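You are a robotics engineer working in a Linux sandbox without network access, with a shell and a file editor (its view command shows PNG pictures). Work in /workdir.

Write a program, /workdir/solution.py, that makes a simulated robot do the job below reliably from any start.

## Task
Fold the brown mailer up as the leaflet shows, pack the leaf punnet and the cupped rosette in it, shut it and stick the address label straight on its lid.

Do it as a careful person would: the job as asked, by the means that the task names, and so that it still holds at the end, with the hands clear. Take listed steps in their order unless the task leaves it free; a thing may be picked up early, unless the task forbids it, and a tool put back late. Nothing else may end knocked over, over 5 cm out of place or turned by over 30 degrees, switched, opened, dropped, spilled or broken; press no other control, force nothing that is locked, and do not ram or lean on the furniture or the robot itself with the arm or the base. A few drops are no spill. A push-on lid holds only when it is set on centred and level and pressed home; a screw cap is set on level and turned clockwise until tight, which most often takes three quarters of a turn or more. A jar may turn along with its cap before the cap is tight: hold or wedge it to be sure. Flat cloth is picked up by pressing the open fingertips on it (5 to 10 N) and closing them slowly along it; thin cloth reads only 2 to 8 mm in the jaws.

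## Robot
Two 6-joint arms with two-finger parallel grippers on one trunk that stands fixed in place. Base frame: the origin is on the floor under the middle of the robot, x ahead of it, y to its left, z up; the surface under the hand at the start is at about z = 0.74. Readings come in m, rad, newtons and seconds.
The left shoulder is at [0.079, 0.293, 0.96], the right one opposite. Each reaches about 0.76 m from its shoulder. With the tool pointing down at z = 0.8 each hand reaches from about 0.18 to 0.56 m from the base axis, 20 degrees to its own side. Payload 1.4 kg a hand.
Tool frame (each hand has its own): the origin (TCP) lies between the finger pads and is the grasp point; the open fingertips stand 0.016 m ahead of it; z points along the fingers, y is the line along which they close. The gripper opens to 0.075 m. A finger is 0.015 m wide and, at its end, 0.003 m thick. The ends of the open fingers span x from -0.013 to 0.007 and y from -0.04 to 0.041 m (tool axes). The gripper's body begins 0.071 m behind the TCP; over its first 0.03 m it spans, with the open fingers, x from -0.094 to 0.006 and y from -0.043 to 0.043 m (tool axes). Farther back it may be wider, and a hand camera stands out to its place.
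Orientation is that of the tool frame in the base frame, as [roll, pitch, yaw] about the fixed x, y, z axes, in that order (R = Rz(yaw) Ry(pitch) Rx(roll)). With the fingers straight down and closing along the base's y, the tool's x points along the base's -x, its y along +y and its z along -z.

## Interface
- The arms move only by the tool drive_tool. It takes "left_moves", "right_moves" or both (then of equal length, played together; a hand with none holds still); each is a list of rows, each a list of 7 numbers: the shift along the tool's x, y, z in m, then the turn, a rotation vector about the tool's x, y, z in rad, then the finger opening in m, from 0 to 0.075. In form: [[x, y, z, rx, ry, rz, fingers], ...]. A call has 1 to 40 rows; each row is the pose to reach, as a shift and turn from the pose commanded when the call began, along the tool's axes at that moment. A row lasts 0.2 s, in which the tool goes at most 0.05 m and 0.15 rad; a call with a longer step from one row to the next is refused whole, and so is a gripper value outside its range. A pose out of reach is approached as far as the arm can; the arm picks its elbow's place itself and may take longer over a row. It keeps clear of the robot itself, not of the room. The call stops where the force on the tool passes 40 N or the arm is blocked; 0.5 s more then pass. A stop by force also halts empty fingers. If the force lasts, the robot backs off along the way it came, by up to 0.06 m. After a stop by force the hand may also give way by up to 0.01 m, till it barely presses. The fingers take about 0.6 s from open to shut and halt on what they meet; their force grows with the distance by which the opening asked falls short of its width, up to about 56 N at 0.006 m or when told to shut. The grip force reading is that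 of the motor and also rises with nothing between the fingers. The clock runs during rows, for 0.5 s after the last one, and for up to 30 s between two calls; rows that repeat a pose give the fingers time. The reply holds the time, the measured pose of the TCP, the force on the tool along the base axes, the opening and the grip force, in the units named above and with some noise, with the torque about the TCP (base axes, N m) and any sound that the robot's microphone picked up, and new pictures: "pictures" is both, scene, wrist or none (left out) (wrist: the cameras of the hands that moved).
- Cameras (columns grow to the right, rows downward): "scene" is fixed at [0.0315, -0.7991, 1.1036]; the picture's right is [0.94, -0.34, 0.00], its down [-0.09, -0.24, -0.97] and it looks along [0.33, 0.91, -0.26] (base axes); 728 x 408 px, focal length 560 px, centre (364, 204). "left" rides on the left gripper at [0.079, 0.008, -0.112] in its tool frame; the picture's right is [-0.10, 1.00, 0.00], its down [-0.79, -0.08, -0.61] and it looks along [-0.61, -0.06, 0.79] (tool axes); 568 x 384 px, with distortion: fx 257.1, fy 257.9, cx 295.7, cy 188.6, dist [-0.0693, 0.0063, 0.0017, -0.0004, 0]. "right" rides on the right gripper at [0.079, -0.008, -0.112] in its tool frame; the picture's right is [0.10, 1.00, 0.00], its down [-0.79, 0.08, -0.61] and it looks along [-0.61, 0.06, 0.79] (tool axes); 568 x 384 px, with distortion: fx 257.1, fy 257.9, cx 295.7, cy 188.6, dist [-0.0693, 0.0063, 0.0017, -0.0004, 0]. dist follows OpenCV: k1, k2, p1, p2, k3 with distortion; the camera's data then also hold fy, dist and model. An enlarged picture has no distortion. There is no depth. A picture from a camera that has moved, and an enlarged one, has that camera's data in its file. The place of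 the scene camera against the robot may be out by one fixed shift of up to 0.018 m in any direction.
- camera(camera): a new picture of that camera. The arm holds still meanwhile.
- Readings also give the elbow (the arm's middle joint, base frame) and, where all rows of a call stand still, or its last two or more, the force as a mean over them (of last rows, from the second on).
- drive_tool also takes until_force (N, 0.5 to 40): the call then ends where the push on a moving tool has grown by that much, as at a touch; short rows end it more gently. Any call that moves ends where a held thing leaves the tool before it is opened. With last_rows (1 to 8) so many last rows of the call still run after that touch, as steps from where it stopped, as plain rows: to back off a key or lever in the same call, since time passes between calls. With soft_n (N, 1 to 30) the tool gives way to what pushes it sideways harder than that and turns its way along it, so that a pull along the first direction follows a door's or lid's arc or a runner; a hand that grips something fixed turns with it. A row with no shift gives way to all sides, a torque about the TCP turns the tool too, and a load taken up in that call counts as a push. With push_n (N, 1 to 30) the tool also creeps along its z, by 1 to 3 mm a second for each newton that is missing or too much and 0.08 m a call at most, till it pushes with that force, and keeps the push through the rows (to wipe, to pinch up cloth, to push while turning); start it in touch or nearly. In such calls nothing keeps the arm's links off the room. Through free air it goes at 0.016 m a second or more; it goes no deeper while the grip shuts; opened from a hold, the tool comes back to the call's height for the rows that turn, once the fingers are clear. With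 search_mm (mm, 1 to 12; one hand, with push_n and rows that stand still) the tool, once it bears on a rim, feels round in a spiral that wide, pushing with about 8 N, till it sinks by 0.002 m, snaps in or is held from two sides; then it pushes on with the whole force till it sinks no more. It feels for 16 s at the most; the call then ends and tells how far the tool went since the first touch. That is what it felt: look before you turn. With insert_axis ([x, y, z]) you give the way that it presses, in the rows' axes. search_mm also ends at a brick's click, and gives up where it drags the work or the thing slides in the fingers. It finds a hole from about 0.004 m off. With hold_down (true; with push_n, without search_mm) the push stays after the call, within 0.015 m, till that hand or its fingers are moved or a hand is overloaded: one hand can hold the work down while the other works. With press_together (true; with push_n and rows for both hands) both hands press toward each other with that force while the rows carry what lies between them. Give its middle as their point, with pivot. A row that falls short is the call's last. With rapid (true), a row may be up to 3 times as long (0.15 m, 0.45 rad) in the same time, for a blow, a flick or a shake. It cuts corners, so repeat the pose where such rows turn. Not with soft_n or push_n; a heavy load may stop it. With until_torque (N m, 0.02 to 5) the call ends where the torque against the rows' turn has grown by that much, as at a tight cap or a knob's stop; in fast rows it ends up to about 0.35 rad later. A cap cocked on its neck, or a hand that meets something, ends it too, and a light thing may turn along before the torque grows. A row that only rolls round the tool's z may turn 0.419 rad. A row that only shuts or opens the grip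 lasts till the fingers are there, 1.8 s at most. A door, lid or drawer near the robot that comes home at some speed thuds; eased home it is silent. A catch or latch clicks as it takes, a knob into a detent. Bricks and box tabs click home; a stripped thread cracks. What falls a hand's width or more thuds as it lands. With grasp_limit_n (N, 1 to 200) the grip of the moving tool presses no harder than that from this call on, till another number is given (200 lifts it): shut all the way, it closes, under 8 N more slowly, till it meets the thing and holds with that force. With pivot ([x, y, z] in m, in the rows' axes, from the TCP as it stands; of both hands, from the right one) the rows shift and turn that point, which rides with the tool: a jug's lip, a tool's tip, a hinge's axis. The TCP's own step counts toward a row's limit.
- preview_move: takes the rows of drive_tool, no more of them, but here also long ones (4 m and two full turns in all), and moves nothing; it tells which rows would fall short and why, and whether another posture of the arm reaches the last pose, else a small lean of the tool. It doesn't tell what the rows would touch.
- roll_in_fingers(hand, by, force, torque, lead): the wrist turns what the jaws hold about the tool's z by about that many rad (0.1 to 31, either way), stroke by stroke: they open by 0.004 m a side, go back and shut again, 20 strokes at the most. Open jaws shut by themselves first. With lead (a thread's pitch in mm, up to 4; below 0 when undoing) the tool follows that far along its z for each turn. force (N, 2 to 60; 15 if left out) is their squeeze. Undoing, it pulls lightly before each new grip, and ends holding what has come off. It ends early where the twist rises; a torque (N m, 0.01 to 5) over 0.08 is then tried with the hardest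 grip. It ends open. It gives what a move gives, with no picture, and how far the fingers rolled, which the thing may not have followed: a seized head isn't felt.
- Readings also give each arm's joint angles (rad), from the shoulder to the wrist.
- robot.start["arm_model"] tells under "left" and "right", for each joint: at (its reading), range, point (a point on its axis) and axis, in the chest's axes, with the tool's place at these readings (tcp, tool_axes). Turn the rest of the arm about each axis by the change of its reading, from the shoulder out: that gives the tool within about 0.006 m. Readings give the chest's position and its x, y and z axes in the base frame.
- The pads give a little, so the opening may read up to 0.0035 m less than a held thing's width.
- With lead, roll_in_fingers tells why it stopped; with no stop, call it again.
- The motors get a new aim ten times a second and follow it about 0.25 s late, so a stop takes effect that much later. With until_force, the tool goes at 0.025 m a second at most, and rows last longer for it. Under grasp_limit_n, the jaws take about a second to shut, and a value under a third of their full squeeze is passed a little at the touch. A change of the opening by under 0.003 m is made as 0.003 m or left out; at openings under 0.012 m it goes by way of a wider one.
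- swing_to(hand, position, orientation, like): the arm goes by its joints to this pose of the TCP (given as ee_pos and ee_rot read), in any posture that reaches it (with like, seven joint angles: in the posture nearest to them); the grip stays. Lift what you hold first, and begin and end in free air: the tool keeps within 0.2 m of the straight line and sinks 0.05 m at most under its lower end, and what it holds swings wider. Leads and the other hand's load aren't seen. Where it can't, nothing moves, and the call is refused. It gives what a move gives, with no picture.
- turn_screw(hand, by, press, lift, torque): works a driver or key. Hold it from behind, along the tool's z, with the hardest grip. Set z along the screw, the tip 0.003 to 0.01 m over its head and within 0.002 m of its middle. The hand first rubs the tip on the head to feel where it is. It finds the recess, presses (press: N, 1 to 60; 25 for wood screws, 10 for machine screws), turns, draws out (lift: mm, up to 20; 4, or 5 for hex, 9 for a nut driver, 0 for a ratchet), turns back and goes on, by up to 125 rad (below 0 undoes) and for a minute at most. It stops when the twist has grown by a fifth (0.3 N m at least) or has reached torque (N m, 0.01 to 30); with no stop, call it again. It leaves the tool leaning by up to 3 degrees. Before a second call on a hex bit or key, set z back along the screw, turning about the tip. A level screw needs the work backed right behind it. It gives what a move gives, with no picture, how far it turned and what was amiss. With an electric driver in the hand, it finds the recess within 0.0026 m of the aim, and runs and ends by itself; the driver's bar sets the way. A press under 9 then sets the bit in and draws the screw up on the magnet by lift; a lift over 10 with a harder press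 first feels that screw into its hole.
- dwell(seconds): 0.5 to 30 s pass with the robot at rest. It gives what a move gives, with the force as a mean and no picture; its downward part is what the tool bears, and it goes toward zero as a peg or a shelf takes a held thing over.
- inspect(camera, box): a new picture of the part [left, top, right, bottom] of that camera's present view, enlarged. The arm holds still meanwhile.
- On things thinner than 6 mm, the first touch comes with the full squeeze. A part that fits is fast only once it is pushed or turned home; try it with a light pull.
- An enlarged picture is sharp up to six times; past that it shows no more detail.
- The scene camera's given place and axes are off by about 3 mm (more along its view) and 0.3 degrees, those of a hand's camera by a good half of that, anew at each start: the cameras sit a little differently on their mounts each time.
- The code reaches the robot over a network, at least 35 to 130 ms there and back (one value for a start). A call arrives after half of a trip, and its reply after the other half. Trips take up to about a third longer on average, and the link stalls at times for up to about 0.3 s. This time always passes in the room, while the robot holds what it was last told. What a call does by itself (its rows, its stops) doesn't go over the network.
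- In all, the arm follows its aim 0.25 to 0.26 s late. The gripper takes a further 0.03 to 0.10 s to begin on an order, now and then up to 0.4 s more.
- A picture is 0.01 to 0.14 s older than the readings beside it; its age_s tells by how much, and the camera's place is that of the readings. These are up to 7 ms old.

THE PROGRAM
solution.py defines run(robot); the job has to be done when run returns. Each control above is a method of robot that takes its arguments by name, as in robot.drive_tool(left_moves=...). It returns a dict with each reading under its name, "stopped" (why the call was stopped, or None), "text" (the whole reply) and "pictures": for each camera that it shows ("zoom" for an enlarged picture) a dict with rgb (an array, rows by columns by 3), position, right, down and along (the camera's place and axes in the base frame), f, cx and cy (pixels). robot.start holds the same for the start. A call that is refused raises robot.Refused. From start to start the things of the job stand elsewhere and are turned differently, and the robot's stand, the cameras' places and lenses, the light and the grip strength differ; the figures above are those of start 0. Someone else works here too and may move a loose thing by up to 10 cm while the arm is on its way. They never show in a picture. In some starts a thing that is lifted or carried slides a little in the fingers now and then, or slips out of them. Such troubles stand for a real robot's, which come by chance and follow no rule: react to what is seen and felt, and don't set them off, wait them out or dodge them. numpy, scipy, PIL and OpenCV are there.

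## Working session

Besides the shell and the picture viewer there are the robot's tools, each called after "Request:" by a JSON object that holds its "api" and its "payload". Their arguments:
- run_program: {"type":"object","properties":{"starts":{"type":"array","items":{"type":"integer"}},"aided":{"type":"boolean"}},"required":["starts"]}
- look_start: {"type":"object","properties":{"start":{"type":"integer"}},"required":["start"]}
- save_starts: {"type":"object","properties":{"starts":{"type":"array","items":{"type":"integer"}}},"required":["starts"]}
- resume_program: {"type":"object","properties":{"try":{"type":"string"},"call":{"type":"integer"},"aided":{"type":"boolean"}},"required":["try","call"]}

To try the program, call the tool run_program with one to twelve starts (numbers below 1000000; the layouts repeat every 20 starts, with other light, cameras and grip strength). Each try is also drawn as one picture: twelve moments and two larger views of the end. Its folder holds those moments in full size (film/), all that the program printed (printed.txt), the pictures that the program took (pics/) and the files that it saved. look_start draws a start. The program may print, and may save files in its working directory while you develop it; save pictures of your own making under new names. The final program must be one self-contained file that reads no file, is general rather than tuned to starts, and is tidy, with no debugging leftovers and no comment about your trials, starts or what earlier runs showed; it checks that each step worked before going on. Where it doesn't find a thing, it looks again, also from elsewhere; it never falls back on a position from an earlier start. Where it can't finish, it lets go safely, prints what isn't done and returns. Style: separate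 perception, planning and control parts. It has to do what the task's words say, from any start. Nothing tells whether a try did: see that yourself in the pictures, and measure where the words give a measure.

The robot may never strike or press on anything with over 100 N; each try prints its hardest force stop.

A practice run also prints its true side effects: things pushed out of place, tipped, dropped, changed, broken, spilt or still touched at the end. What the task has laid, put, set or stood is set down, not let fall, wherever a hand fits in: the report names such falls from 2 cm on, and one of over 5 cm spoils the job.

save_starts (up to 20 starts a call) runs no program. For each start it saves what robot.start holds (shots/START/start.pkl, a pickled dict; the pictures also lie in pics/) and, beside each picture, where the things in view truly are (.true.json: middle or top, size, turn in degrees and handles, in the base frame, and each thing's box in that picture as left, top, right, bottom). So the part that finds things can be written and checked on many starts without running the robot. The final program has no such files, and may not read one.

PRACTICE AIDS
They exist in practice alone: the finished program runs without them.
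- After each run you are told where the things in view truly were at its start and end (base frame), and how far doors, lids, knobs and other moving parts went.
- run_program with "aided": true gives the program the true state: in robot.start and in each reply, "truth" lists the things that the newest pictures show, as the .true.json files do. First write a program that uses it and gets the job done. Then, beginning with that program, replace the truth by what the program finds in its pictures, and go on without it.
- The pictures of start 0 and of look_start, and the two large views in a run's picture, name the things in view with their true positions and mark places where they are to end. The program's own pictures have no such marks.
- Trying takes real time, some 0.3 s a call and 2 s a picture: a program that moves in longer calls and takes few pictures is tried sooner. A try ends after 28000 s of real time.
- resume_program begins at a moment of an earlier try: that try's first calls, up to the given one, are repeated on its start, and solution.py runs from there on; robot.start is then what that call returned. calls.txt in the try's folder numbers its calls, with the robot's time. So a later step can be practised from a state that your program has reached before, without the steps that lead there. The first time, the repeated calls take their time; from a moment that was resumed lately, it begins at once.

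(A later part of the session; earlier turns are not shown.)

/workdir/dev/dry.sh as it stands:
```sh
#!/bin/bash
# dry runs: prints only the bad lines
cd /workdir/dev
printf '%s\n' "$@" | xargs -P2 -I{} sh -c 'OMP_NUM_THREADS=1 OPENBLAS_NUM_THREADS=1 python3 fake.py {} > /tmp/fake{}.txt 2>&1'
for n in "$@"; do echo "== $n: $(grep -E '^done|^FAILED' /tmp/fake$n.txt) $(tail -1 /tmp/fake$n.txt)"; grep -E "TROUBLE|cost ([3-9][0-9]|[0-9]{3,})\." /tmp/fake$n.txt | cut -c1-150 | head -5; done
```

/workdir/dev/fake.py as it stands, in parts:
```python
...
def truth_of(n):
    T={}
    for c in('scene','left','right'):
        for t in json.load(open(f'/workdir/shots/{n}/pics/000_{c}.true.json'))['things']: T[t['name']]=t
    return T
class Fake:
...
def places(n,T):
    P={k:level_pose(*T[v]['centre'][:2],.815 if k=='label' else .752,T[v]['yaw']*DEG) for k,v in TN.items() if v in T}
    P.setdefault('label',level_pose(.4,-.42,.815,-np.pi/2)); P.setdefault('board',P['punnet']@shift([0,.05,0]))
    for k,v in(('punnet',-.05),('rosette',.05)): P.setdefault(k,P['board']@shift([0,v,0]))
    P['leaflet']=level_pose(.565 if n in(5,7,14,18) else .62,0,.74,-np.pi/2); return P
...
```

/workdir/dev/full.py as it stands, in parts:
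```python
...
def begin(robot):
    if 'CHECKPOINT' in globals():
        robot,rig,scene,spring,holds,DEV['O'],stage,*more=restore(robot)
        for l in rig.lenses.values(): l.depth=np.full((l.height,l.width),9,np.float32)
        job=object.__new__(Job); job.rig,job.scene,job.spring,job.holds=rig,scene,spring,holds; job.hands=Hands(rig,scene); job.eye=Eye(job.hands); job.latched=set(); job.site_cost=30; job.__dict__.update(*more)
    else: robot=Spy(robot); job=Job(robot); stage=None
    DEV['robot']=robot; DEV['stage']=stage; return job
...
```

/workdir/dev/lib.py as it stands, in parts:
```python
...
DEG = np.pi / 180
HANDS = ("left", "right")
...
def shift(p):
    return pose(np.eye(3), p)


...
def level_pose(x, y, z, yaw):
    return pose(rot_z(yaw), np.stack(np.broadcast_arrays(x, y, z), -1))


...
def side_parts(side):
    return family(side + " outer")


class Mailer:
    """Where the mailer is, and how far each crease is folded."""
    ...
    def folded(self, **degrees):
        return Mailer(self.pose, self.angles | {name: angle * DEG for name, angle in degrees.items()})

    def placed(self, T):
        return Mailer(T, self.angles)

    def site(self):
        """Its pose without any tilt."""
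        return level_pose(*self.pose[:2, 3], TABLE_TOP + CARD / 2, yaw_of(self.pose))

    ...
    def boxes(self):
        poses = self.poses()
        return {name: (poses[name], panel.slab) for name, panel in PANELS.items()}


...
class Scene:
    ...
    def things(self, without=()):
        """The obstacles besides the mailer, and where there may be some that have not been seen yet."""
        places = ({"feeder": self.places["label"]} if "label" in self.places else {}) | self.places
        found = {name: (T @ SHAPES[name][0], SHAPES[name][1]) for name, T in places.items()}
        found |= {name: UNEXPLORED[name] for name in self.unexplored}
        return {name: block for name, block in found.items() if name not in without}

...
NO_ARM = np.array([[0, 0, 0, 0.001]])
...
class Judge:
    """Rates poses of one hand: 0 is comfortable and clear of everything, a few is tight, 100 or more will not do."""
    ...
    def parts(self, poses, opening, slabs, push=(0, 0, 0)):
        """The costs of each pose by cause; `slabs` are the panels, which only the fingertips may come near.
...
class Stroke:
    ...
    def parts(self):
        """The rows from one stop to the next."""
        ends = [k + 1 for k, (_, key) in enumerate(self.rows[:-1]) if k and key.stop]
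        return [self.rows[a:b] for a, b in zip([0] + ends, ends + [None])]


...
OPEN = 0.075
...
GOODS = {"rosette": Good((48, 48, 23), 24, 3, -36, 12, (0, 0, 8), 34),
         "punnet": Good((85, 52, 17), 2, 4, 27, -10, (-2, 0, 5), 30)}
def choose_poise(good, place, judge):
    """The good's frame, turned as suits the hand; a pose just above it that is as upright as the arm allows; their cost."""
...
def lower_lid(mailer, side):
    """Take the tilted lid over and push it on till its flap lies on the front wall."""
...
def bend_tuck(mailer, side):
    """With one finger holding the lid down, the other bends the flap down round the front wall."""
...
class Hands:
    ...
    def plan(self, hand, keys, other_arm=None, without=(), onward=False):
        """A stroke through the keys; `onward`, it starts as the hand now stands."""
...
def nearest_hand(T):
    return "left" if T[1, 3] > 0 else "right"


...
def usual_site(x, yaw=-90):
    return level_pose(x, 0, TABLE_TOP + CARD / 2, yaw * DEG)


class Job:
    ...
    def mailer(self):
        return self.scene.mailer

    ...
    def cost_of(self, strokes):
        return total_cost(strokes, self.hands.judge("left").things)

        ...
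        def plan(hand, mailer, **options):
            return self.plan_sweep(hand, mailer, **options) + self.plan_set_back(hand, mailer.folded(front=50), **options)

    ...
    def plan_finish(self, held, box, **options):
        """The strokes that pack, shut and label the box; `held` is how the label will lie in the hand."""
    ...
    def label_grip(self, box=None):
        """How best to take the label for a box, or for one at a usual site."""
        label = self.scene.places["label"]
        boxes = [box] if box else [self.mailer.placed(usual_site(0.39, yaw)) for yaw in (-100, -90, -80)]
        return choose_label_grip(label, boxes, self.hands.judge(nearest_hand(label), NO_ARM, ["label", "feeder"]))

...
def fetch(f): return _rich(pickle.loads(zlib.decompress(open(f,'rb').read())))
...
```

```bash
cd /workdir/dev; head -3 /tmp/fake4.txt /tmp/fake11.txt; grep -n "site" /tmp/fake3.txt /tmp/fake8.txt | grep -v "^$" | tail -30 | awk 'END{print}' ; grep -A1 "pack " /tmp/fake3.txt /tmp/fake8.txt
cat > q30.py <<'EOF'
import sys
sys.argv=sys.argv[:1]+sys.argv[1:]
exec(open('/workdir/dev/fake.py').read().split("if __name__")[0])
import glob
for n in map(int,sys.argv[1:]):
    job=begin(Fake(n)); T=truth_of(n); sc=job.scene; sc.unexplored=set()
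    sc.places=places(n,T); src='fake'
    for f in sorted(glob.glob(f'/workdir/runs/1*_start{n}/ck_00[5-9]?.pkz')+glob.glob(f'/workdir/runs/1*_start{n+20}/ck_00[5-9]?.pkz'))[::-1]:
        P=fetch(f)[1][1].places
        if len(P)==5: sc.places=P; src=f; break
    sq=dict.fromkeys(["front","back",*[p for s in HANDS for p in (*side_parts(s), s+" front ear", s+" back ear")]],90)
    box=Mailer(usual_site(.39)).folded(**sq); sc.mailer=box
    print(n,src,{k:np.round(v[:2,3]*1000) for k,v in sc.places.items()})
    for name in GOODS:
        place=sc.places[name]; good=GOODS[name]
        obstacles = sc.things(["board", name]) | box.boxes()
        J=Judge(job.rig[nearest_hand(place)], obstacles, NO_ARM)
        fr,po,c=choose_poise(good,place,J)
        out=[]
        for lab,Tt in (('poise',po),('grasp',fr@good.grip),('up',shift(.06*Z)@fr@good.grip)):
            out.append(lab+' '+' '.join(f'{k}={v[0]:.1f}' for k,v in J.parts(Tt[None],OPEN,{}).items() if v[0]>.3))
        print('  ',name,round(c,1),out)
EOF
python3 q30.py 4 11 3 8 14 15 16 17 18 19 5 7
```

```text
==> /tmp/fake4.txt <==
real places /workdir/runs/109_start4/ck_0072.pkz
#2 scoop  t=8
  site (290 -100 -65) 11.4

==> /tmp/fake11.txt <==
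real places /workdir/runs/109_start11/ck_0099.pkz
#2 scoop  t=8
  site (302 100 -80) 7.8
/tmp/fake8.txt:58:  site (378 -40 -95) 88.5
/tmp/fake3.txt:#206 pack  t=613
/tmp/fake3.txt-  site (378 -40 -95) 82.9
--
/tmp/fake8.txt:#186 pack  t=559
/tmp/fake8.txt-  site (378 -40 -95) 88.5
4 /workdir/runs/114_start24/ck_0069.pkz {'leaflet': array([613., -44.]), 'rosette': array([426., 155.]), 'punnet': array([441., 253.]), 'label': array([ 340., -488.]), 'board': array([431., 207.])}
   rosette 8.7 ['poise ', 'grasp left wing=2.5', 'up ']
   punnet 0.1 ['poise ', 'grasp ', 'up ']
11 /workdir/runs/109_start11/ck_0099.pkz {'leaflet': array([602.,   1.]), 'rosette': array([530., 437.]), 'punnet': array([431., 457.]), 'label': array([ 373., -175.]), 'board': array([484., 448.])}
   rosette 6.3 ['poise stretch=3.1', 'grasp ', 'up ']
   punnet 0.1 ['poise ', 'grasp ', 'up ']
3 /workdir/runs/114_start23/ck_0069.pkz {'leaflet': array([ 669., -204.]), 'rosette': array([421., 253.]), 'punnet': array([508., 303.]), 'label': array([ 467., -357.]), 'board': array([462., 283.])}
   rosette 0.2 ['poise ', 'grasp ', 'up ']
   punnet 1.3 ['poise stretch=1.2', 'grasp ', 'up ']
8 /workdir/runs/105_start8/ck_0069.pkz {'leaflet': array([647.,  15.]), 'rosette': array([530., 299.]), 'punnet': array([523., 400.]), 'label': array([ 364., -316.]), 'board': array([528., 351.])}
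   rosette 1.9 ['poise stretch=1.6', 'grasp ', 'up ']
   punnet 5.7 ['poise stretch=2.5', 'grasp ', 'up ']
14 /workdir/runs/114_start34/ck_0069.pkz {'leaflet': array([584., 104.]), 'rosette': array([399., 459.]), 'punnet': array([414., 359.]), 'label': array([ 320., -284.]), 'board': array([401., 409.])}
   rosette 0.2 ['poise ', 'grasp ', 'up ']
   punnet 0.1 ['poise ', 'grasp ', 'up ']
15 /workdir/runs/114_start35/ck_0065.pkz {'leaflet': array([ 707., -114.]), 'rosette': array([534., 182.]), 'punnet': array([537., 284.]), 'label': array([ 439., -359.]), 'board': array([534., 232.])}
   rosette 5.8 ['poise stretch=4.1', 'grasp stretch=0.5', 'up stretch=1.1']
   punnet 6.2 ['poise ', 'grasp ', 'up ']
16 /workdir/runs/114_start36/ck_0065.pkz {'leaflet': array([ 575., -143.]), 'rosette': array([456., 306.]), 'punnet': array([411., 217.]), 'label': array([ 330., -427.]), 'board': array([433., 264.])}
   rosette 0.2 ['poise ', 'grasp ', 'up ']
   punnet 1.1 ['poise left wing=1.0', 'grasp ', 'up ']
17 /workdir/runs/114_start37/ck_0068.pkz {'leaflet': array([702., -89.]), 'rosette': array([529., 333.]), 'punnet': array([430., 349.]), 'label': array([ 440., -325.]), 'board': array([480., 343.])}
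   rosette 2.1 ['poise stretch=1.9', 'grasp ', 'up ']
   punnet 0.1 ['poise ', 'grasp ', 'up ']
18 /workdir/runs/114_start38/ck_0066.pkz {'leaflet': array([606.,  44.]), 'rosette': array([318., 451.]), 'punnet': array([408., 406.]), 'label': array([ 297., -260.]), 'board': array([363., 428.])}
   rosette 0.2 ['poise ', 'grasp ', 'up ']
   punnet 0.1 ['poise ', 'grasp ', 'up ']
19 /workdir/runs/114_start39/ck_0065.pkz {'leaflet': array([649., -55.]), 'rosette': array([341., 259.]), 'punnet': array([392., 173.]), 'label': array([ 412., -414.]), 'board': array([363., 218.])}
   rosette 0.2 ['poise ', 'grasp ', 'up ']
   punnet 11.2 ['poise left wing=4.1', 'grasp left wing=3.8', 'up ']
5 /workdir/runs/114_start25/ck_0067.pkz {'leaflet': array([626., -10.]), 'rosette': array([421., 286.]), 'punnet': array([498., 351.]), 'label': array([ 358., -379.]), 'board': array([458., 322.])}
   rosette 0.2 ['poise ', 'grasp ', 'up ']
   punnet 1.1 ['poise stretch=0.9', 'grasp ', 'up ']
7 /workdir/runs/114_start27/ck_0069.pkz {'leaflet': array([581., -93.]), 'rosette': array([466.,  83.]), 'punnet': array([480., 182.]), 'label': array([ 297., -484.]), 'board': array([471., 134.])}
   rosette 349.2 ['poise joints=106.1 stretch=1.9', 'grasp joints=110.7 stretch=4.0', 'up joints=110.7 stretch=6.5']
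   punnet 109.5 ['poise ', 'grasp left wing=0.4', 'up left wing=106.0']
```

```bash
cd /workdir/runs; for d in 114_start*; do echo "$d: $(grep -A1 -E '^#[0-9]+ pack ' $d/dev.txt | grep site | head -1)"; done; cd ../dev; ./dry.sh 7 4; grep -A2 "pack " /tmp/fake7.txt /tmp/fake4.txt
```

```text
114_start23:   site (378 -40 -100) 62.0
114_start24:   site (390 -20 -80) 69.1
114_start25: 
114_start27:   site (428 -80 -90) 64.7
114_start28: 
114_start33:   site (378 -20 -100) 65.5
114_start34:   site (378 -20 -100) 60.5
114_start35:   site (378 -40 -100) 77.4
114_start36: 
114_start37:   site (378 -40 -100) 56.0
114_start38: 
114_start39:   site (378 -60 -95) 59.8
== 7: FAILED in shutting the lid Trouble('shutting the lid did not work') #315 end real 147 t=1004
  #293 left stroke on lid cost 246.1 {'joints': 117, 'stretch': 19}
  TROUBLE the left hand has no room for its next stroke
  #299 right stroke on lid cost 116.0 {'right shoulder': 108}
  TROUBLE the right hand has no room for its next stroke
  #301 right stroke on lid cost 116.0 {'right shoulder': 108}
== 4: done sticking the label on #358 end real 142 t=1119
/tmp/fake7.txt:#202 pack  t=617
/tmp/fake7.txt-  site (415 -80 -100) 133.5
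/tmp/fake7.txt-  #202 bring right (415 -80 -100)
--
/tmp/fake4.txt:#189 pack  t=577
/tmp/fake4.txt-  site (365 -0 -85) 131.9
/tmp/fake4.txt-  #189 bring left (365 -0 -85)
```

```bash
cd /workdir/dev; sed -n '/pack /,$p' /tmp/fake7.txt | cut -c1-220; cat ../src/i_lid.py
```

```text
#202 pack  t=617
  site (415 -80 -100) 133.5
  #202 bring right (415 -80 -100)
#216 put_in rosette t=654
#232 put_in punnet t=711
#248 set_wing right t=763
  #248 left stroke on lid cost 14.3 {'stretch': 3}
  #253 right stroke on right wing cost 1.9 
  spring right wing top 148 rest 93.0 share 0.670
#262 set_wing left t=816
  #266 right stroke on lid cost 12.0 
  #271 left stroke on left wing cost 5.4 
  spring left wing top 148 rest 93.0 share 0.670
#281 bend_flap  t=882
  #284 left stroke on lid cost 0.2 
  #293 left stroke on lid cost 246.1 {'joints': 117, 'stretch': 19}
  TROUBLE the left hand has no room for its next stroke
shutting the lid: the left hand has no room for its next stroke; looking again
#299 bend_flap  t=942
  #299 right stroke on lid cost 116.0 {'right shoulder': 108}
  TROUBLE the right hand has no room for its next stroke
shutting the lid: the right hand has no room for its next stroke; looking again
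#301 bend_flap  t=949
  #301 right stroke on lid cost 116.0 {'right shoulder': 108}
  TROUBLE the right hand has no room for its next stroke
shutting the lid: the right hand has no room for its next stroke; looking again
#303 bend_flap  t=957
  #303 right stroke on lid cost 116.0 {'right shoulder': 108}
  TROUBLE the right hand has no room for its next stroke
shutting the lid: the right hand has no room for its next stroke; looking again
#305 bend_flap  t=965
  #305 right stroke on lid cost 116.0 {'right shoulder': 108}
  TROUBLE the right hand has no room for its next stroke
shutting the lid: the right hand has no room for its next stroke; looking again
#307 bend_flap  t=973
  #307 right stroke on lid cost 116.0 {'right shoulder': 108}
  TROUBLE the right hand has no room for its next stroke
shutting the lid: the right hand has no room for its next stroke; looking again
#309 bend_flap  t=981
  #309 right stroke on lid cost 116.0 {'right shoulder': 108}
  TROUBLE the right hand has no room for its next stroke
shutting the lid: the right hand has no room for its next stroke; looking again
#311 bend_flap  t=988
  #311 right stroke on lid cost 116.0 {'right shoulder': 108}
  TROUBLE the right hand has no room for its next stroke
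shutting the lid: the right hand has no room for its next stroke; looking again
#313 bend_flap  t=996
  #313 right stroke on lid cost 116.0 {'right shoulder': 108}
  TROUBLE the right hand has no room for its next stroke
shutting the lid: the right hand has no room for its next stroke; looking again
FAILED in shutting the lid Trouble('shutting the lid did not work')

#315 end real 147 t=1004


# ======================================================================
# Planning: the lid
# ======================================================================

LID_TILT, LID_SHUT = 60, 85


def overhang(mailer, side):
    """By how many degrees the open lid leans too far forward for the side flap to rise past its wing."""
    corner = apply(inv(mailer.pose) @ mailer.poses()[side + " wing"], np.array([SIDE[side] * 126, 156, 0]) * MM)
    return (0.048 - corner[1]) / 0.044 / DEG


def push_lid_back(mailer, side):
    """Push the open lid back by its inner face, so that it does not overhang the box. A free back wall gives way first."""
    crease, spring, share, force = ("back", 4, 0.42, 0.6) if back_is_free(mailer) else ("lid", 12, 1.5, 2.5)
    start = mailer.degrees(crease)
    rest = start - share * max(overhang(mailer, side), 0)

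    def key(angle, v, w, push=0, **options):
        return Key(mailer.folded(**{crease: angle}), "lid", (35 * SIDE[side], v, w), (0, 0, -push), **options)

    return [key(start, 200, 35), key(start, 192, 6), key(rest - spring, 192, 2, force, rows=8),
            key(rest - spring, 192, 2, force, rows=2, wait=4), key(rest, 192, 8, rows=4), key(rest, 200, 35)]


def lid_works(mailer, side):
    return [push_lid_back(mailer, side)]


def take_lid(mailer, side):
    """Pinch the upper corner of the lid, to steady it for the far wing; then tilt it for the other hand, and leave it."""
    s, start = SIDE[side], mailer.angles["lid"] / DEG

    def key(angle, u=48, v=197, down=0, opening=0, **options):
        folded = mailer.folded(lid=angle)
        ways = grasp_ways(folded, "lid", (-s * 0.56, -0.83, 0), 18)
        return Key(folded, "lid", (s * u, v, 0), -down * folded.poses()["lid"][2, :3], opening,
                   ways[s * ways[:, 0, 0] > 0], **({"rigid": True} | options))

    return [key(start, 90, 266, opening=34, rigid=False), key(start, opening=34, rows=8, settle=True),
            key(start, rows=4), key(start, down=9, rows=4, stop=True), key((start + LID_TILT) / 2), key(LID_TILT),
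            key(LID_TILT, 82, 247, opening=27)]


def fold_wing(mailer, side, top):
    """Push a wing far round with one finger, the other backing the lid."""
    name, s = side + " wing", SIDE[side]
    start = mailer.angles[name] / DEG
    ways = np.array([rot_z(s * skew * DEG) @ rot_y(s * by * DEG) @ rot_z((1 - s) * np.pi / 2) @ DOWN
                     for skew in range(-6, 31, 6) for by in range(40, 71, 5)])

    def key(angle, radius, height, opening, w=-2, push=0, **options):
        return Key(mailer.folded(**{name: angle}), name, (s * (72.2 + radius), 111.6 + height, w), (0, 0, push),
                   opening, ways, (0, -s * opening / 2, 0), **options)

    sweep = [key(22, 44, 43, 46, push=3.5, rows=5), key(44, 45, 44, 46, push=3, rows=5, stop=True),
             key(64, 45, 46, 46, push=2.5, rows=4, stop=True), key(84, 41, 50, 44, push=2.5, rows=4), key(102, 35, 54, 39, push=2)]
    sweep = [step for step in sweep if step.mailer.angles[name] > start * DEG]
    gap = 2 + 28 * np.sin(top * DEG)
    return [key(start, 75, 55, 46, -16), key(start, 43, 42, 46, -12, settle=True), *sweep,
            key(125, 30, 55, 29, push=2, rows=3, stop=True), key(top, 28, 55, gap, push=2, rows=5),
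            key(top, 28, 55, gap, push=2, rows=2, wait=SETTING_TIME), key(125, 30, 55, 29, push=1, rows=5),
            key(100, 32, 55, 38, -3), key(90, 34, 55, 42, -14), key(90, 34, 65, 42, -65)]


def jaws_along_v(side, tilt):
    """Orientations whose jaws close in the mailer's v-w plane, the far finger higher by the tilt."""
    return rot_x(tilt) @ rot_y(SIDE[side] * np.arange(20, 39, 6) * DEG) @ rot_z((1 + SIDE[side]) * np.pi / 2) @ DOWN


def lower_lid(mailer, side):
    """Take the tilted lid over and push it on till its flap lies on the front wall."""
    s, start, flat = SIDE[side], mailer.angles["lid"] / DEG, jaws_along_v(side, 0)

    def key(angle, u, v, w, down=0, **options):
        folded = mailer.folded(lid=angle)
        return Key(folded, "lid", (s * u, v, w), -down * folded.poses()["lid"][2, :3], **options)

    return [key(start, 35, 180, -40), key(start, 22, 173, -9, settle=True), key(start + 2, 20, 173, -1.5, 2, rows=3, stop=True),
            key(74, 20, 173, -1.5, 3, stop=True),
            key(87, 20, 173, -1.5, 4, ways=flat), key(87, 20, 173, -1.5, 4, ways=flat, rows=2, wait=4)]


def astride_tuck(mailer, side, lid, tuck, down=0, push=0, over_lid=0, over_tuck=0, **options):
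    """One finger lies on or over the lid, and the other on or over its flap."""
    s, folded = SIDE[side], mailer.folded(lid=lid, tuck=tuck)
    poses = folded.placed(np.eye(4)).poses()
    points = {"lid": np.array([20 * s, 173, -1.5 - over_lid]), "tuck": np.array([20 * s, 245 if push else 241, -1.5 - over_tuck])}
    across = apply(poses["lid"], points["lid"] * MM) - apply(poses["tuck"], points["tuck"] * MM)
    opening = np.linalg.norm(across) / MM
    panel, finger = ("tuck", s) if push else ("lid", -s)
    return Key(folded, panel, points[panel], push * (Z - 0.3 * Y) - down * poses[panel][2, :3], opening,
               jaws_along_v(side, np.arctan2(across[2], across[1])), (0, finger * opening / 2, 0), **options)


def bend_tuck(mailer, side):
    """With one finger holding the lid down, the other bends the flap down round the front wall."""
    key = partial(astride_tuck, mailer, side)
    raised = key(87, 0, 4, over_tuck=12, rows=10, stop=True)
    shut = Key(raised.mailer, "lid", raised.point / MM, raised.push, 1, jaws_along_v(side, -12 * DEG), rows=4)
    return [shut, raised, key(87, 0, 20, rows=4, stop=True), key(87, 12, 26, rows=4), key(87, 34, 24, rows=6, stop=True),
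            key(87, 10, 3, over_tuck=8, rows=6), key(65, 15, over_lid=10, over_tuck=5), key(50, 15, over_lid=25, over_tuck=15)]


def back_box(mailer, side):
    """Set a finger behind the back wall, in line with the other hand's. Its mate stands on the table, which makes a firm stop."""
    s = SIDE[side]
    ways = rot_z(s * np.arange(15, 36, 5) * DEG) @ rot_y(s * np.pi / 4) @ rot_z(s * np.pi / 2) @ DOWN

    def key(u, v, w, push=0, **options):
        return Key(mailer, "base", (s * u, v, w), (0, 0, -push), 75, ways, (0, 37.5, 0), **options)

    return [key(0, 85, 100), key(-20, 62, 62, settle=True), key(-20, 56, 54, rows=3), key(-20, 56, 54, 14, rows=4, stop=True)]


def tuck_in(mailer, side):
    """Push the end of the bent flap toward the lid's hinge, and dip into the box before it like a shoehorn."""
    s, start = SIDE[side], (mailer.degrees("lid"), mailer.degrees("tuck"))

    def key(lid, tuck, tilt, push=0, dip=0, clear=0, **options):
        folded = mailer.folded(lid=lid, tuck=tuck)
        force = push * rot_x(-dip * DEG)[:, 1] @ folded.placed(np.eye(4)).poses()["tuck"][:3, :3]
        return Key(folded, "tuck", (20 * s, 265, -1.5), force, 0, jaws_along_v(side, tilt * DEG),
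                   (0, -s * (4.5 + clear), -14), **options)

    sweep = [key(60, 32, -8, 6, 20, rows=5, stop=True), key(55, 55, -6, 6.5, 17, rows=5, insist=True),
             key(46, 80, 0, 3.5, 14, rows=5, stop=True), key(39, 102, 10, 2.6, 12, rows=5, stop=True)]
    return [key(*start, -8, clear=30), key(*start, -8, clear=6, settle=True), key(*start, -8, 1.5, 20, rows=3),
            *(step for step in sweep if step.mailer.degrees("tuck") > start[1] + 5),
            key(36, 121, 16, 2.1, 10, rows=6, insist=True), key(53, 122, 18)]


def press_lid(mailer, side, force):
    """Press the lid down, at first only till its flap is well inside the box."""
    start = mailer.degrees("lid")

    def key(lid, w, push=0, **options):
        folded = mailer.folded(lid=lid, tuck=max(170 - lid, 90))
        down = -push * folded.poses()["lid"][2, :3]
        return Key(folded, "lid", (32 * SIDE[side], 182, w), (down + push * Z) / 2, **options)

    half = [key(64, -1.5, 3.5, rows=7, stop=True)] * int(start < 64)
    return [key(start, -28), key(start, -6), *half, key(max(start, 80), -1.5, 4, rows=6), key(90, -1.5, force / 2, rows=4, stop=True),
            key(90, -1.5, force, rows=4, wait=SETTING_TIME), key(90, -2, rows=4), key(90, -40)]


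def run_up(mailer):
    """The start of a knock on the back wall, aimed so as to turn the box toward its usual heading, and where it meets the wall."""
    u = np.clip(yaw_of(mailer.pose) / DEG + 97, -6, 6)
    return [Key(mailer, "back", (u, 125, -60)), Key(mailer, "back", (u, 80, -70), stop=True), Key(mailer, "back", (u, 80, -4), rigid=True)]
```

```bash
cd /workdir/dev; cat > q31.py <<'EOF'
import sys
exec(open('/workdir/dev/fake.py').read().split("if __name__")[0])
import glob
def setup(n):
    job=begin(Fake(n)); T=truth_of(n); sc=job.scene; sc.unexplored=set()
    sc.places=places(n,T)
    for f in sorted(glob.glob(f'/workdir/runs/1*_start{n}/ck_00[5-9]?.pkz')+glob.glob(f'/workdir/runs/1*_start{n+20}/ck_00[5-9]?.pkz'))[::-1]:
        P=fetch(f)[1][1].places
        if len(P)==5: sc.places=P; break
    sq=dict.fromkeys(["front","back",*[p for s in HANDS for p in (*side_parts(s), s+" front ear", s+" back ear")]],90)
    sc.mailer=Mailer(usual_site(.39)).folded(**sq)
    return job
def show(job,site):
    box=job.mailer.placed(level_pose(site[0]/1000,site[1]/1000,.7415,site[2]*DEG))
    S=job.plan_finish(job.label_grip()[1],box)
    extra=job.hands.plan("left",lower_lid(box.folded(lid=60,**{s+" wing":92 for s in HANDS}),"left")+bend_tuck(box.folded(lid=60,**{s+" wing":92 for s in HANDS}),"left"),NO_ARM)
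    print(site,round(job.cost_of(S),1),[f'{s.hand[0]}:{s.corners[-1][1].panel}:{s.cost:.0f}' for s in S],'bend',round(extra.cost))
if __name__=='__main__':
    for n,sites in((7,[(415,-80,-100),(428,-80,-90),(403,-80,-90),(403,-100,-90)]),(4,[(365,0,-85),(390,-20,-80),(378,-40,-90)]),(3,[(378,-40,-95),(378,-40,-100)])):
        job=setup(n); print(n)
        for s in sites: show(job,s)
EOF
python3 q31.py
```

```text
7
(415, -80, -100) 133.6 ['l:base:16', 'l:base:44', 'r:lid:12', 'l:left wing:5', 'l:lid:14', 'r:right wing:2', 'r:base:4', 'l:tuck:4', 'r:base:16', 'r:base:16'] bend 245
(428, -80, -90) 982.9 ['l:base:18', 'l:base:44', 'r:lid:116', 'l:left wing:3', 'l:lid:8', 'r:right wing:2', 'r:base:784', 'l:tuck:4', 'r:base:2', 'r:base:2'] bend 12
(403, -80, -90) 553.5 ['l:base:17', 'l:base:44', 'r:lid:224', 'l:left wing:2', 'l:lid:8', 'r:right wing:2', 'r:base:242', 'l:tuck:4', 'r:base:5', 'r:base:5'] bend 5
(403, -100, -90) 874.1 ['l:base:16', 'l:base:44', 'r:lid:225', 'l:left wing:3', 'l:lid:7', 'r:right wing:2', 'r:base:558', 'l:tuck:4', 'r:base:8', 'r:base:8'] bend 7
4
(365, 0, -85) 131.9 ['l:base:18', 'l:base:41', 'r:lid:11', 'l:left wing:2', 'l:lid:7', 'r:right wing:2', 'r:base:10', 'l:tuck:4', 'r:base:18', 'r:base:18'] bend 3
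(390, -20, -80) 572.5 ['l:base:17', 'l:base:41', 'r:lid:116', 'l:left wing:2', 'l:lid:7', 'r:right wing:2', 'r:base:380', 'l:tuck:4', 'r:base:2', 'r:base:2'] bend 2
(378, -40, -90) 678.0 ['l:base:12', 'l:base:41', 'r:lid:118', 'l:left wing:2', 'l:lid:8', 'r:right wing:2', 'r:base:4', 'l:tuck:4', 'r:base:243', 'r:base:243'] bend 3
3
(378, -40, -95) 82.9 ['l:base:11', 'l:base:42', 'r:lid:8', 'l:left wing:2', 'l:lid:10', 'r:right wing:2', 'r:base:2', 'l:tuck:4', 'r:base:1', 'r:base:1'] bend 4
(378, -40, -100) 91.4 ['l:base:11', 'l:base:42', 'r:lid:7', 'l:left wing:2', 'l:lid:21', 'r:right wing:2', 'r:base:1', 'l:tuck:4', 'r:base:1', 'r:base:1'] bend 6
```

```bash
cd /workdir/dev; cat ../src/b_body.py ../src/b_scene.py; sed -n 1,200p full.py | cut -c1-260
```

```text
# ======================================================================
# The robot's shape, as balls
# ======================================================================

def ball_row(a, b, count):
    """Evenly spaced balls (x, y, z, radius) from a to b, given in mm."""
    return np.linspace(a, b, count) * MM


FINGER_BALLS = np.vstack([
    ball_row((-1, 1.5, 12, 4.5), (-3, 5, -17, 7.5), 5), ball_row((-5, 7, -28, 9.5), (-8, 12, -58, 13), 3),
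    ball_row((-10, 2, 4, 4.5), (-33, 5, -21, 6), 5), ball_row((-19, 5, -18, 8), (-30, 11, -56, 13), 3),
    ball_row((-40, 6, -32, 8), (-58, 9, -50, 10), 3), ball_row((-52, 12, -60, 12), (-88, 11, -61, 10), 3)])
PALM_BALLS = np.vstack([
    *(ball_row((-82, y, -80, 14), (-6, y, -80, 14), 5) for y in (-30, 0, 30)),
    ball_row((-44, 0, -105, 33), (-44, 0, -166, 35), 3), ball_row((-82, 0, -98, 16), (-82, 0, -98, 16), 1)])
CAMERA_BALLS = {hand: np.vstack([ball_row((0, 0, -118, 9), (62, 6 * side, -120, 8), 5),
                                 ball_row((82, 8 * side, -120, 17), (82, 8 * side, -120, 17), 1)])
                for hand, side in (("left", 1), ("right", -1))}
WRIST_BALLS = np.vstack([ball_row((72, 0, 0, 40), (62, 0, 35, 40), 2), ball_row((0, 0, 74, 46), (30, 0, 60, 40), 2)])
FOREARM_BALLS = ball_row((-60, 0, 0, 42), (-60, 0, 245, 38), 6)
UPPER_ARM_BALLS = ball_row((0, 0, 0, 50), (0, 0, 264, 50), 5)
RAIL_BALLS = ball_row((-12, -24, -66, 12), (-12, 24, -66, 12), 5)
ARM_FEET = np.vstack([ball_row((0, 0, -80, 55), (0, 0, -20, 60), 3) + [*SHOULDER[hand], 0] for hand in HANDS])


def hand_balls(hand, opening):
    """The gripper in its tool frame."""
    finger = FINGER_BALLS + [0, opening / 2, 0, 0]
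    return np.vstack([finger, finger * [1, -1, 1, 1], PALM_BALLS, CAMERA_BALLS[hand]])


def moved_balls(T, balls):
    centres = apply(T, balls[:, :3])
    return np.concatenate([centres, np.broadcast_to(balls[:, 3:], centres.shape[:-1] + (1,))], -1)


def arm_balls(hand, q, opening):
    """Gripper, wrist, forearm and upper arm in the base frame."""
    points, directions, T = chain(hand, q)
    back, side = -directions[..., 4, :], directions[..., 3, :]
    wrist = pose(np.stack([back, side, np.cross(back, side)], -1), points[..., 4, :])
    forearm = pose(rot_z(q[..., 0]) @ rot_y(q[..., 1] + q[..., 2]), points[..., 2, :])
    upper_arm = pose(rot_z(q[..., 0]) @ rot_y(q[..., 1]), points[..., 1, :])
    return np.concatenate([moved_balls(T, hand_balls(hand, opening)), moved_balls(wrist, WRIST_BALLS),
                           moved_balls(forearm, FOREARM_BALLS), moved_balls(upper_arm, UPPER_ARM_BALLS)], -2)


def gap_between(a, b):
    """The least distance between the balls `a` (or each of several such sets) and the balls `b`."""
    flat = a.reshape(-1, 4)
    gaps = np.concatenate([(cdist(flat[k:k + 500, :3], b[:, :3]) - b[:, 3]).min(1) for k in range(0, len(flat), 500)])
    return (gaps.reshape(a.shape[:-1]) - a[..., 3]).min(-1)


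def behind_balls(eyes, points, balls):
    """Which of the points (columns) the balls hide from each eye (rows)."""
    rays, centres = points - eyes[:, None], balls[:, :3] - eyes[:, None]
    lengths = np.linalg.norm(rays, axis=2, keepdims=True)
    along = rays / lengths @ centres.swapaxes(1, 2)
    beside = (centres ** 2).sum(2)[:, None] - along ** 2
    return ((along > 0) & (along < lengths) & (beside < balls[:, 3] ** 2)).any(2)


class Slab:
    """A convex outline in the plane z = 0 of some frame, with a thickness."""

    def __init__(self, outline, thickness):
        corners = cv2.convexHull(np.array(outline, np.float32)[:, :2].copy())[:, 0].astype(float)
        sides = np.roll(corners, -1, 0) - corners
        normals = sides[:, ::-1] * [1, -1] / np.linalg.norm(sides, axis=1, keepdims=True)
        self.corners, self.thickness = corners, thickness
        self.planes = np.vstack([(0, 0, 1, 0), np.c_[normals, np.zeros(len(sides)), -(normals * corners).sum(1)]])


def cuboid(length, width, height):
    return Slab(np.array([(1, 1), (-1, 1), (-1, -1), (1, -1)]) * [length / 2, width / 2], height)


class Blocks:
    """Obstacles by name, each a pose and a slab."""

    def __init__(self, slabs):
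        self.names = list(slabs)
        self.planes = [(slab.planes @ inv(T)).astype(np.float32) for T, slab in slabs.values()]
        self.half = [np.float32(slab.thickness / 2) for _, slab in slabs.values()]

    def distances(self, balls):
        """The distance of each ball (columns) from each obstacle (rows)."""
        centres, radii = np.c_[balls[:, :3], np.ones(len(balls))].T.astype(np.float32), balls[:, 3].astype(np.float32)
        rows = []
        for planes, half in zip(self.planes, self.half):
            heights = planes @ centres
            beside, above = heights[1:].max(0), np.abs(heights[0]) - half
            outside = np.sqrt(np.maximum(beside, 0) ** 2 + np.maximum(above, 0) ** 2)
            rows.append(outside + np.minimum(np.maximum(beside, above), 0) - radii)
        return np.array(rows)

    def gaps(self, balls):
        """The least distance of each obstacle from a set of balls, or from each of several sets."""
        return self.distances(balls.reshape(-1, 4)).reshape(-1, *balls.shape[:-1]).min(-1)

    def cover(self, eye, points):
        """Which points are hidden from the eye."""
        rays, hidden = (points - eye).T.astype(np.float32), np.zeros(len(points), bool)
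        for planes, half in zip(self.planes, self.half):
            planes = np.vstack([planes[0] * sign - [0, 0, 0, half] for sign in (1, -1)] + [planes[1:]])
            closing = planes[:, :3] @ rays
            at = -(planes @ [*eye, 1])[:, None] / np.where(closing == 0, 1e-9, closing)
            hidden |= np.where(closing < 0, at, 0).max(0) < np.where(closing < 0, 1, at).min(0, initial=1)
        return hidden


PLINTH = (shift([0.0, 0.0, 0.82]), cuboid(0.36, 1.1, 0.1))
TRUNK = {"plinth": PLINTH, "mast": (shift([-0.067, 0.0, 1.4]), cuboid(0.11, 0.11, 1.1)),
         **{hand + " shoulder": (shift(SHOULDER[hand]), cuboid(0.14, 0.14, 0.16)) for hand in HANDS}}
TABLE_TOP, CARD = 0.74, 0.003



# ======================================================================
# The things round the mailer
# ======================================================================

BOARD_TOP, FEEDER_TOP, LEAFLET_LEAN = 0.752, 0.815, 30 * DEG
LABEL_SIZE = np.array([62, 72]) * MM
SHAPES = {
    "leaflet": (pose(rot_x(-LEAFLET_LEAN), np.zeros(3)) @ shift([0, 0.05, 0.16]), cuboid(0.44, 0.1, 0.32)),
    "feeder": (shift([0, 0.047, -0.038]), cuboid(0.12, 0.118, 0.075)),
    "label": (np.eye(4), cuboid(*LABEL_SIZE, 0.002)),
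    "board": (shift([0, 0, -0.006]), cuboid(0.13, 0.22, 0.012)),
    "punnet": (shift([0, 0, 0.0085]), cuboid(0.085, 0.052, 0.017)),
    "rosette": (shift([0, 0, 0.0115]), cuboid(0.048, 0.048, 0.023))}
EVERYTHING = [*SHAPES, "far side"]
UNEXPLORED = {"table top": (shift([0.5, 0, TABLE_TOP]), cuboid(2, 2, 0.17)),
              "far side": (level_pose(0.53, 0, TABLE_TOP, -np.pi / 2) @ SHAPES["leaflet"][0], cuboid(2, 0.1, 0.32))}


class Scene:
    """Where the mailer and the other things are, as far as is known; what is packed has its pose in the mailer's frame."""

    def __init__(self):
        self.mailer = Mailer(level_pose(0.32, 0, TABLE_TOP + CARD / 2, -np.pi / 2))
        self.places, self.packed = {}, {}
        self.unexplored = set(UNEXPLORED)

    def things(self, without=()):
        """The obstacles besides the mailer, and where there may be some that have not been seen yet."""
        places = ({"feeder": self.places["label"]} if "label" in self.places else {}) | self.places
        found = {name: (T @ SHAPES[name][0], SHAPES[name][1]) for name, T in places.items()}
        found |= {name: UNEXPLORED[name] for name in self.unexplored}
        return {name: block for name, block in found.items() if name not in without}

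    def in_box(self, T):
        return (np.abs((inv(self.mailer.pose) @ T)[:2, 3]) < [0.06, 0.035]).all()

    def level_at(self, T):
        """The height of what lies under a pose: the mailer's floor, the board or the table."""
        if self.in_box(T):
            return TABLE_TOP + CARD
        on_board = "board" not in self.places or (np.abs((inv(self.places["board"]) @ T)[:2, 3]) < [0.07, 0.115]).all()
        return BOARD_TOP if on_board else TABLE_TOP

import traceback,time as _time
USE_TRUTH=True; STOP_AFTER=None; DEV={'O':np.eye(4)}
TN={'label':'address label','board':'small brown potting board','punnet':'leaf punnet','rosette':'cupped rosette'}
def lean_pic(p):
    p=copy.copy(p); p.depth=p.depth.astype(np.float16); return p
def truly(robot,M):
    O=DEV['O']; t=true_mailer(robot.seen,M.placed(inv(O)@M.pose)); return t.placed(O@t.pose)
def differ(M,t,names):
    d=untwist(inv(t.pose)@M.pose); k={v:SHORT[n] for n,v in LONG.items()}
    a={k[n]:(M.angles[n]-t.angles[n])/DEG for n in names}
    bad=np.linalg.norm(d[:2])>.004 or abs(d[5])>2*DEG or any(abs(x)>(7 if n[1:] not in('t','i') else 14) for n,x in a.items())
    return bad,'%.1f %.1f %.1f %.1f° '%(*d[:3]*1000,d[5]/DEG)+' '.join(f'{n}{x:+.0f}' for n,x in a.items() if abs(x)>2.5)
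_best=best_fit
def best_fit(*a): DEV['tracker']=t=_best(*a); DEV['targs']=a; return t
def complete(rig,hand,M,names,most=2):
    r=rig.robot; tried=set()
    for n in names:
        for cam in (hand,'scene'):
            if most and n not in [LONG.get(k) for k in r.seen] and 'truth' in r.start:
                c=rig.camera(cam); at=c.project(apply(M.poses()[n],np.r_[CENTRE[n],0]*MM))
                if 0<at[0]<c.width and 0<at[1]<c.height:
                    at=np.clip(at,[50,34],[c.width-50,c.height-34]); r.inspect(camera=cam,box=[int(x) for x in (*(at-[50,34]),*(at+[50,34]))]); most-=1
def shown(M,r):
    seen={SHORT[n] for n in r.seen if n in SHORT}; return re.sub(r'(\w+)=',lambda m:m[1]+('=' if m[1] in seen else '?'),show(M))
_track=Eye.track
def track(s,hand,spreads,*a,**k):
    r=s.rig.robot; r.seen={}; err=None; DEV['tracker']=None
    try: _track(s,hand,spreads,*a,**k)
    except Trouble as e: err=e
    tr=DEV['tracker']
    if tr is None: raise err
    complete(s.rig,hand,tr.mailer,tr.loose)
    t=truly(r,tr.mailer) if r.seen else None
    bad,txt=differ(tr.mailer,t,[LONG[n] for n in r.seen if n in LONG]) if t else (False,'')
    say(f"  #{r.calls} track {hand[0]}{len(tr.maps)} s={tr.support():.2f}",shown(t,r) if t else show(tr.mailer),'|',txt,'BAD'*int(bad),err or '',goods(r,t) if t else '')
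    pics,*rest=DEV['targs']; keep(f'tr_{r.calls:04d}',([lean_pic(p) for p in pics],*rest,t,list(r.seen)))
    if t and USE_TRUTH and (bad or err): s.scene.mailer=t
    elif err: raise err
Eye.track=track
_search=Look.search
def search(s,pictures,frame,reach,turn):
    T,rating=_search(s,pictures,frame,reach,turn); r=DEV['robot']; n=next(k for k,v in LOOKS.items() if v is s); t=r.truth.get(TN.get(n.replace('loose ','')))
    e=' err %.1f %.1f %.1f°'%(*(T[:2,3]-apply(DEV['O'],t['centre'])[:2])*1000,wrap(yaw_of(T)-t['yaw']*DEG)/DEG) if t else ''
    say(f'  #{r.calls} look {n} {reach[0]:.2f} r={rating:.2f} (%.0f %.0f %.0f)'%(*T[:2,3]*1000,yaw_of(T)/DEG)+e)
    keep(f'lk_{r.calls:04d}',(n,[lean_pic(p) for p in pictures],frame,reach,turn,t,DEV['O'])); return T,rating
Look.search=search
_psc=Eye.place_scene_camera
def psc(s):
    r=s.rig.robot; _psc(s); M=s.scene.mailer
    if r.seen:
        DEV['O']=np.eye(4); DEV['O']=M.site()@inv(truly(r,M).site()); say(f'  #{r.calls} blank',show(M),'offset',(M.pose[:2,3]-apply(inv(DEV['O']),M.pose[:3,3])[:2])*1000,'%.1f°'%(yaw_of(DEV['O'])/DEG),len(s.sightings),len(s.blanks))
Eye.place_scene_camera=psc
_follow=Hands.follow
def follow(s,stroke,*a,**k):
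    if k.get('parts',slice(None)).start is None: say(f'  #{s.rig.robot.calls} {stroke.hand} stroke on {stroke.rows[-1][1].panel} cost %.1f'%stroke.cost,why(s,stroke) if stroke.cost>12 else '')
    _follow(s,stroke,*a,**k)
def why(s,S):
    J=s.judge(S.hand); worst={}
    for T,k in S.rows[::2]:
        for n,c in J.parts(T[None],k.span(),k.slabs(),k.strain()).items(): worst[n]=max(worst.get(n,0),c[0])
    return {n:round(float(c)) for n,c in worst.items() if c>2}
Hands.follow=follow
_site=Job.site_for
def site_for(s,*a):
    T,c=_site(s,*a); say('  site (%.0f %.0f %.0f) %.1f'%(*T[:2,3]*1000,yaw_of(T)/DEG,c)); return T,c
Job.site_for=site_for
def save(job,name):
    rig=copy.copy(job.rig); rig.lenses={n:copy.copy(l) for n,l in rig.lenses.items()}
    for l in rig.lenses.values(): l.rgb=l.depth=None
    r=job.rig.robot; keep(f'ck_{r.calls:04d}',(r.calls,(rig,job.scene,job.spring,job.holds,DEV['O'],DEV['stage'],{k:v for k,v in job.__dict__.items() if k not in('rig','scene','spring','holds','hands','eye')}))); say(f'#{r.calls} {name} t={job.rig.reply["time"
def stepped(name):
    f=getattr(Job,name)
    def g(s,*a):
        save(s,name+' '+' '.join(x for x in a if isinstance(x,str)))
        try: return f(s,*a)
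        except Trouble as e: say('  TROUBLE',e); raise
    setattr(Job,name,g)
for _n in 'scoop lift_back sweep set_back set_ear roll put_in straighten_lid set_wing bend_flap tuck_flap stick_label fold_sides pack knock'.split(): stepped(_n)
_note=Spring.note
def note(s,name,top,rest): say('  spring %s top %.0f rest %.1f share %.3f'%(name,top,rest,rest/(top-9))); _note(s,name,top,rest)
Spring.note=note
def begin(robot):
    if 'CHECKPOINT' in globals():
        robot,rig,scene,spring,holds,DEV['O'],stage,*more=restore(robot)
        for l in rig.lenses.values(): l.depth=np.full((l.height,l.width),9,np.float32)
        job=object.__new__(Job); job.rig,job.scene,job.spring,job.holds=rig,scene,spring,holds; job.hands=Hands(rig,scene); job.eye=Eye(job.hands); job.latched=set(); job.site_cost=30; job.__dict__.update(*more)
    else: robot=Spy(robot); job=Job(robot); stage=None
    DEV['robot']=robot; DEV['stage']=stage; return job
def go_on(job):
    stages=job.stages(); names=list(stages); t0=_time.time()
    try:
        for n in names[names.index(DEV['stage']) if DEV['stage'] else 0:]:
            DEV['stage']=n; stages[n]()
            if n==STOP_AFTER: break
        print('done',DEV['stage'])
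    except Exception as e:
        print('FAILED in',DEV['stage'],repr(e)); say(traceback.format_exc()[-900:] if not isinstance(e,Trouble) else '')
    save(job,'end real %.0f'%(_time.time()-t0))
def run(robot): go_on(begin(robot))
WATCH=False
def spot(rig,M):
    r=rig.robot
    if DEV['stage'] in('folding the wings','shutting the lid') and TN['punnet'] not in r.seen and 'truth' in r.start:
        c=rig.camera('scene'); at=np.clip(c.project(apply(M.pose,[.028,0,.01])),[62,36],[c.width-62,c.height-36]); r.inspect(camera='scene',box=[int(x) for x in (*(at-[61,35]),*(at+[61,35]))])
def goods(r,t):
    P={n[0]:apply(inv(t.pose)@DEV['O'],r.seen[TN[n]]['centre'])*1000 for n in GOODS if TN[n] in r.seen}
    return ' '.join('%s(%.0f,%.0f,%.0f)'%(n,*p) for n,p in P.items() if abs(p[0])<90)
def follow2(s,stroke,approach=True,parts=slice(None),**o):
    if not WATCH: return follow(s,stroke,approach,parts=parts,**o)
    r=s.rig.robot; P=stroke.parts(); idx=list(range(len(P)))[parts]
    for j in idx:
        (follow if j==0 else _follow)(s,stroke,approach and j==idx[0],parts=slice(j or None,j+1),**o); k=P[j][-1][1]; a=s.rig[stroke.hand]
        r.seen={}; complete(s.rig,stroke.hand,k.mailer,[k.panel if k.panel!='base' else 'front']); r.camera(camera=stroke.hand) if WATCH>2 else 0; r.camera(camera='scene') if WATCH>1 or not r.seen else 0; spot(s.rig,k.mailer); t=truly(r,k.mailer)
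        f3=lambda v:'%.0f,%.0f,%.0f'%tuple(v*1000); say('     #%d'%r.calls,f3(apply(inv(t.poses()[k.panel])@a.tool(),k.tool)),'/',f3(k.point),'lag',f3(a.lag()@t.pose[:3,:3]),'w%.0f'%(a.width*1000),shown(t,r),goods(r,t))
Hands.follow=follow2

_flat=Job.flatten
def flat(s,side):
    a=s.mailer.pose[:3,3]; c=s.rig.robot.calls
    try: _flat(s,side)
    finally: say('  flat w%.1f moved %.1f calls %d'%(s.rig[side].width*1000,(s.mailer.pose[:3,3]-a)@s.mailer.pose[:3,0]*1000,s.rig.robot.calls-c))
Job.flatten=flat
_bring=Job.bring
def bring(s,hand,site,*a):
    say('  #%d bring %s (%.0f %.0f %.0f)'%(s.rig.robot.calls,hand,*site[:2,3]*1000,yaw_of(site)/DEG)); _bring(s,hand,site,*a)
Job.bring=bring
```

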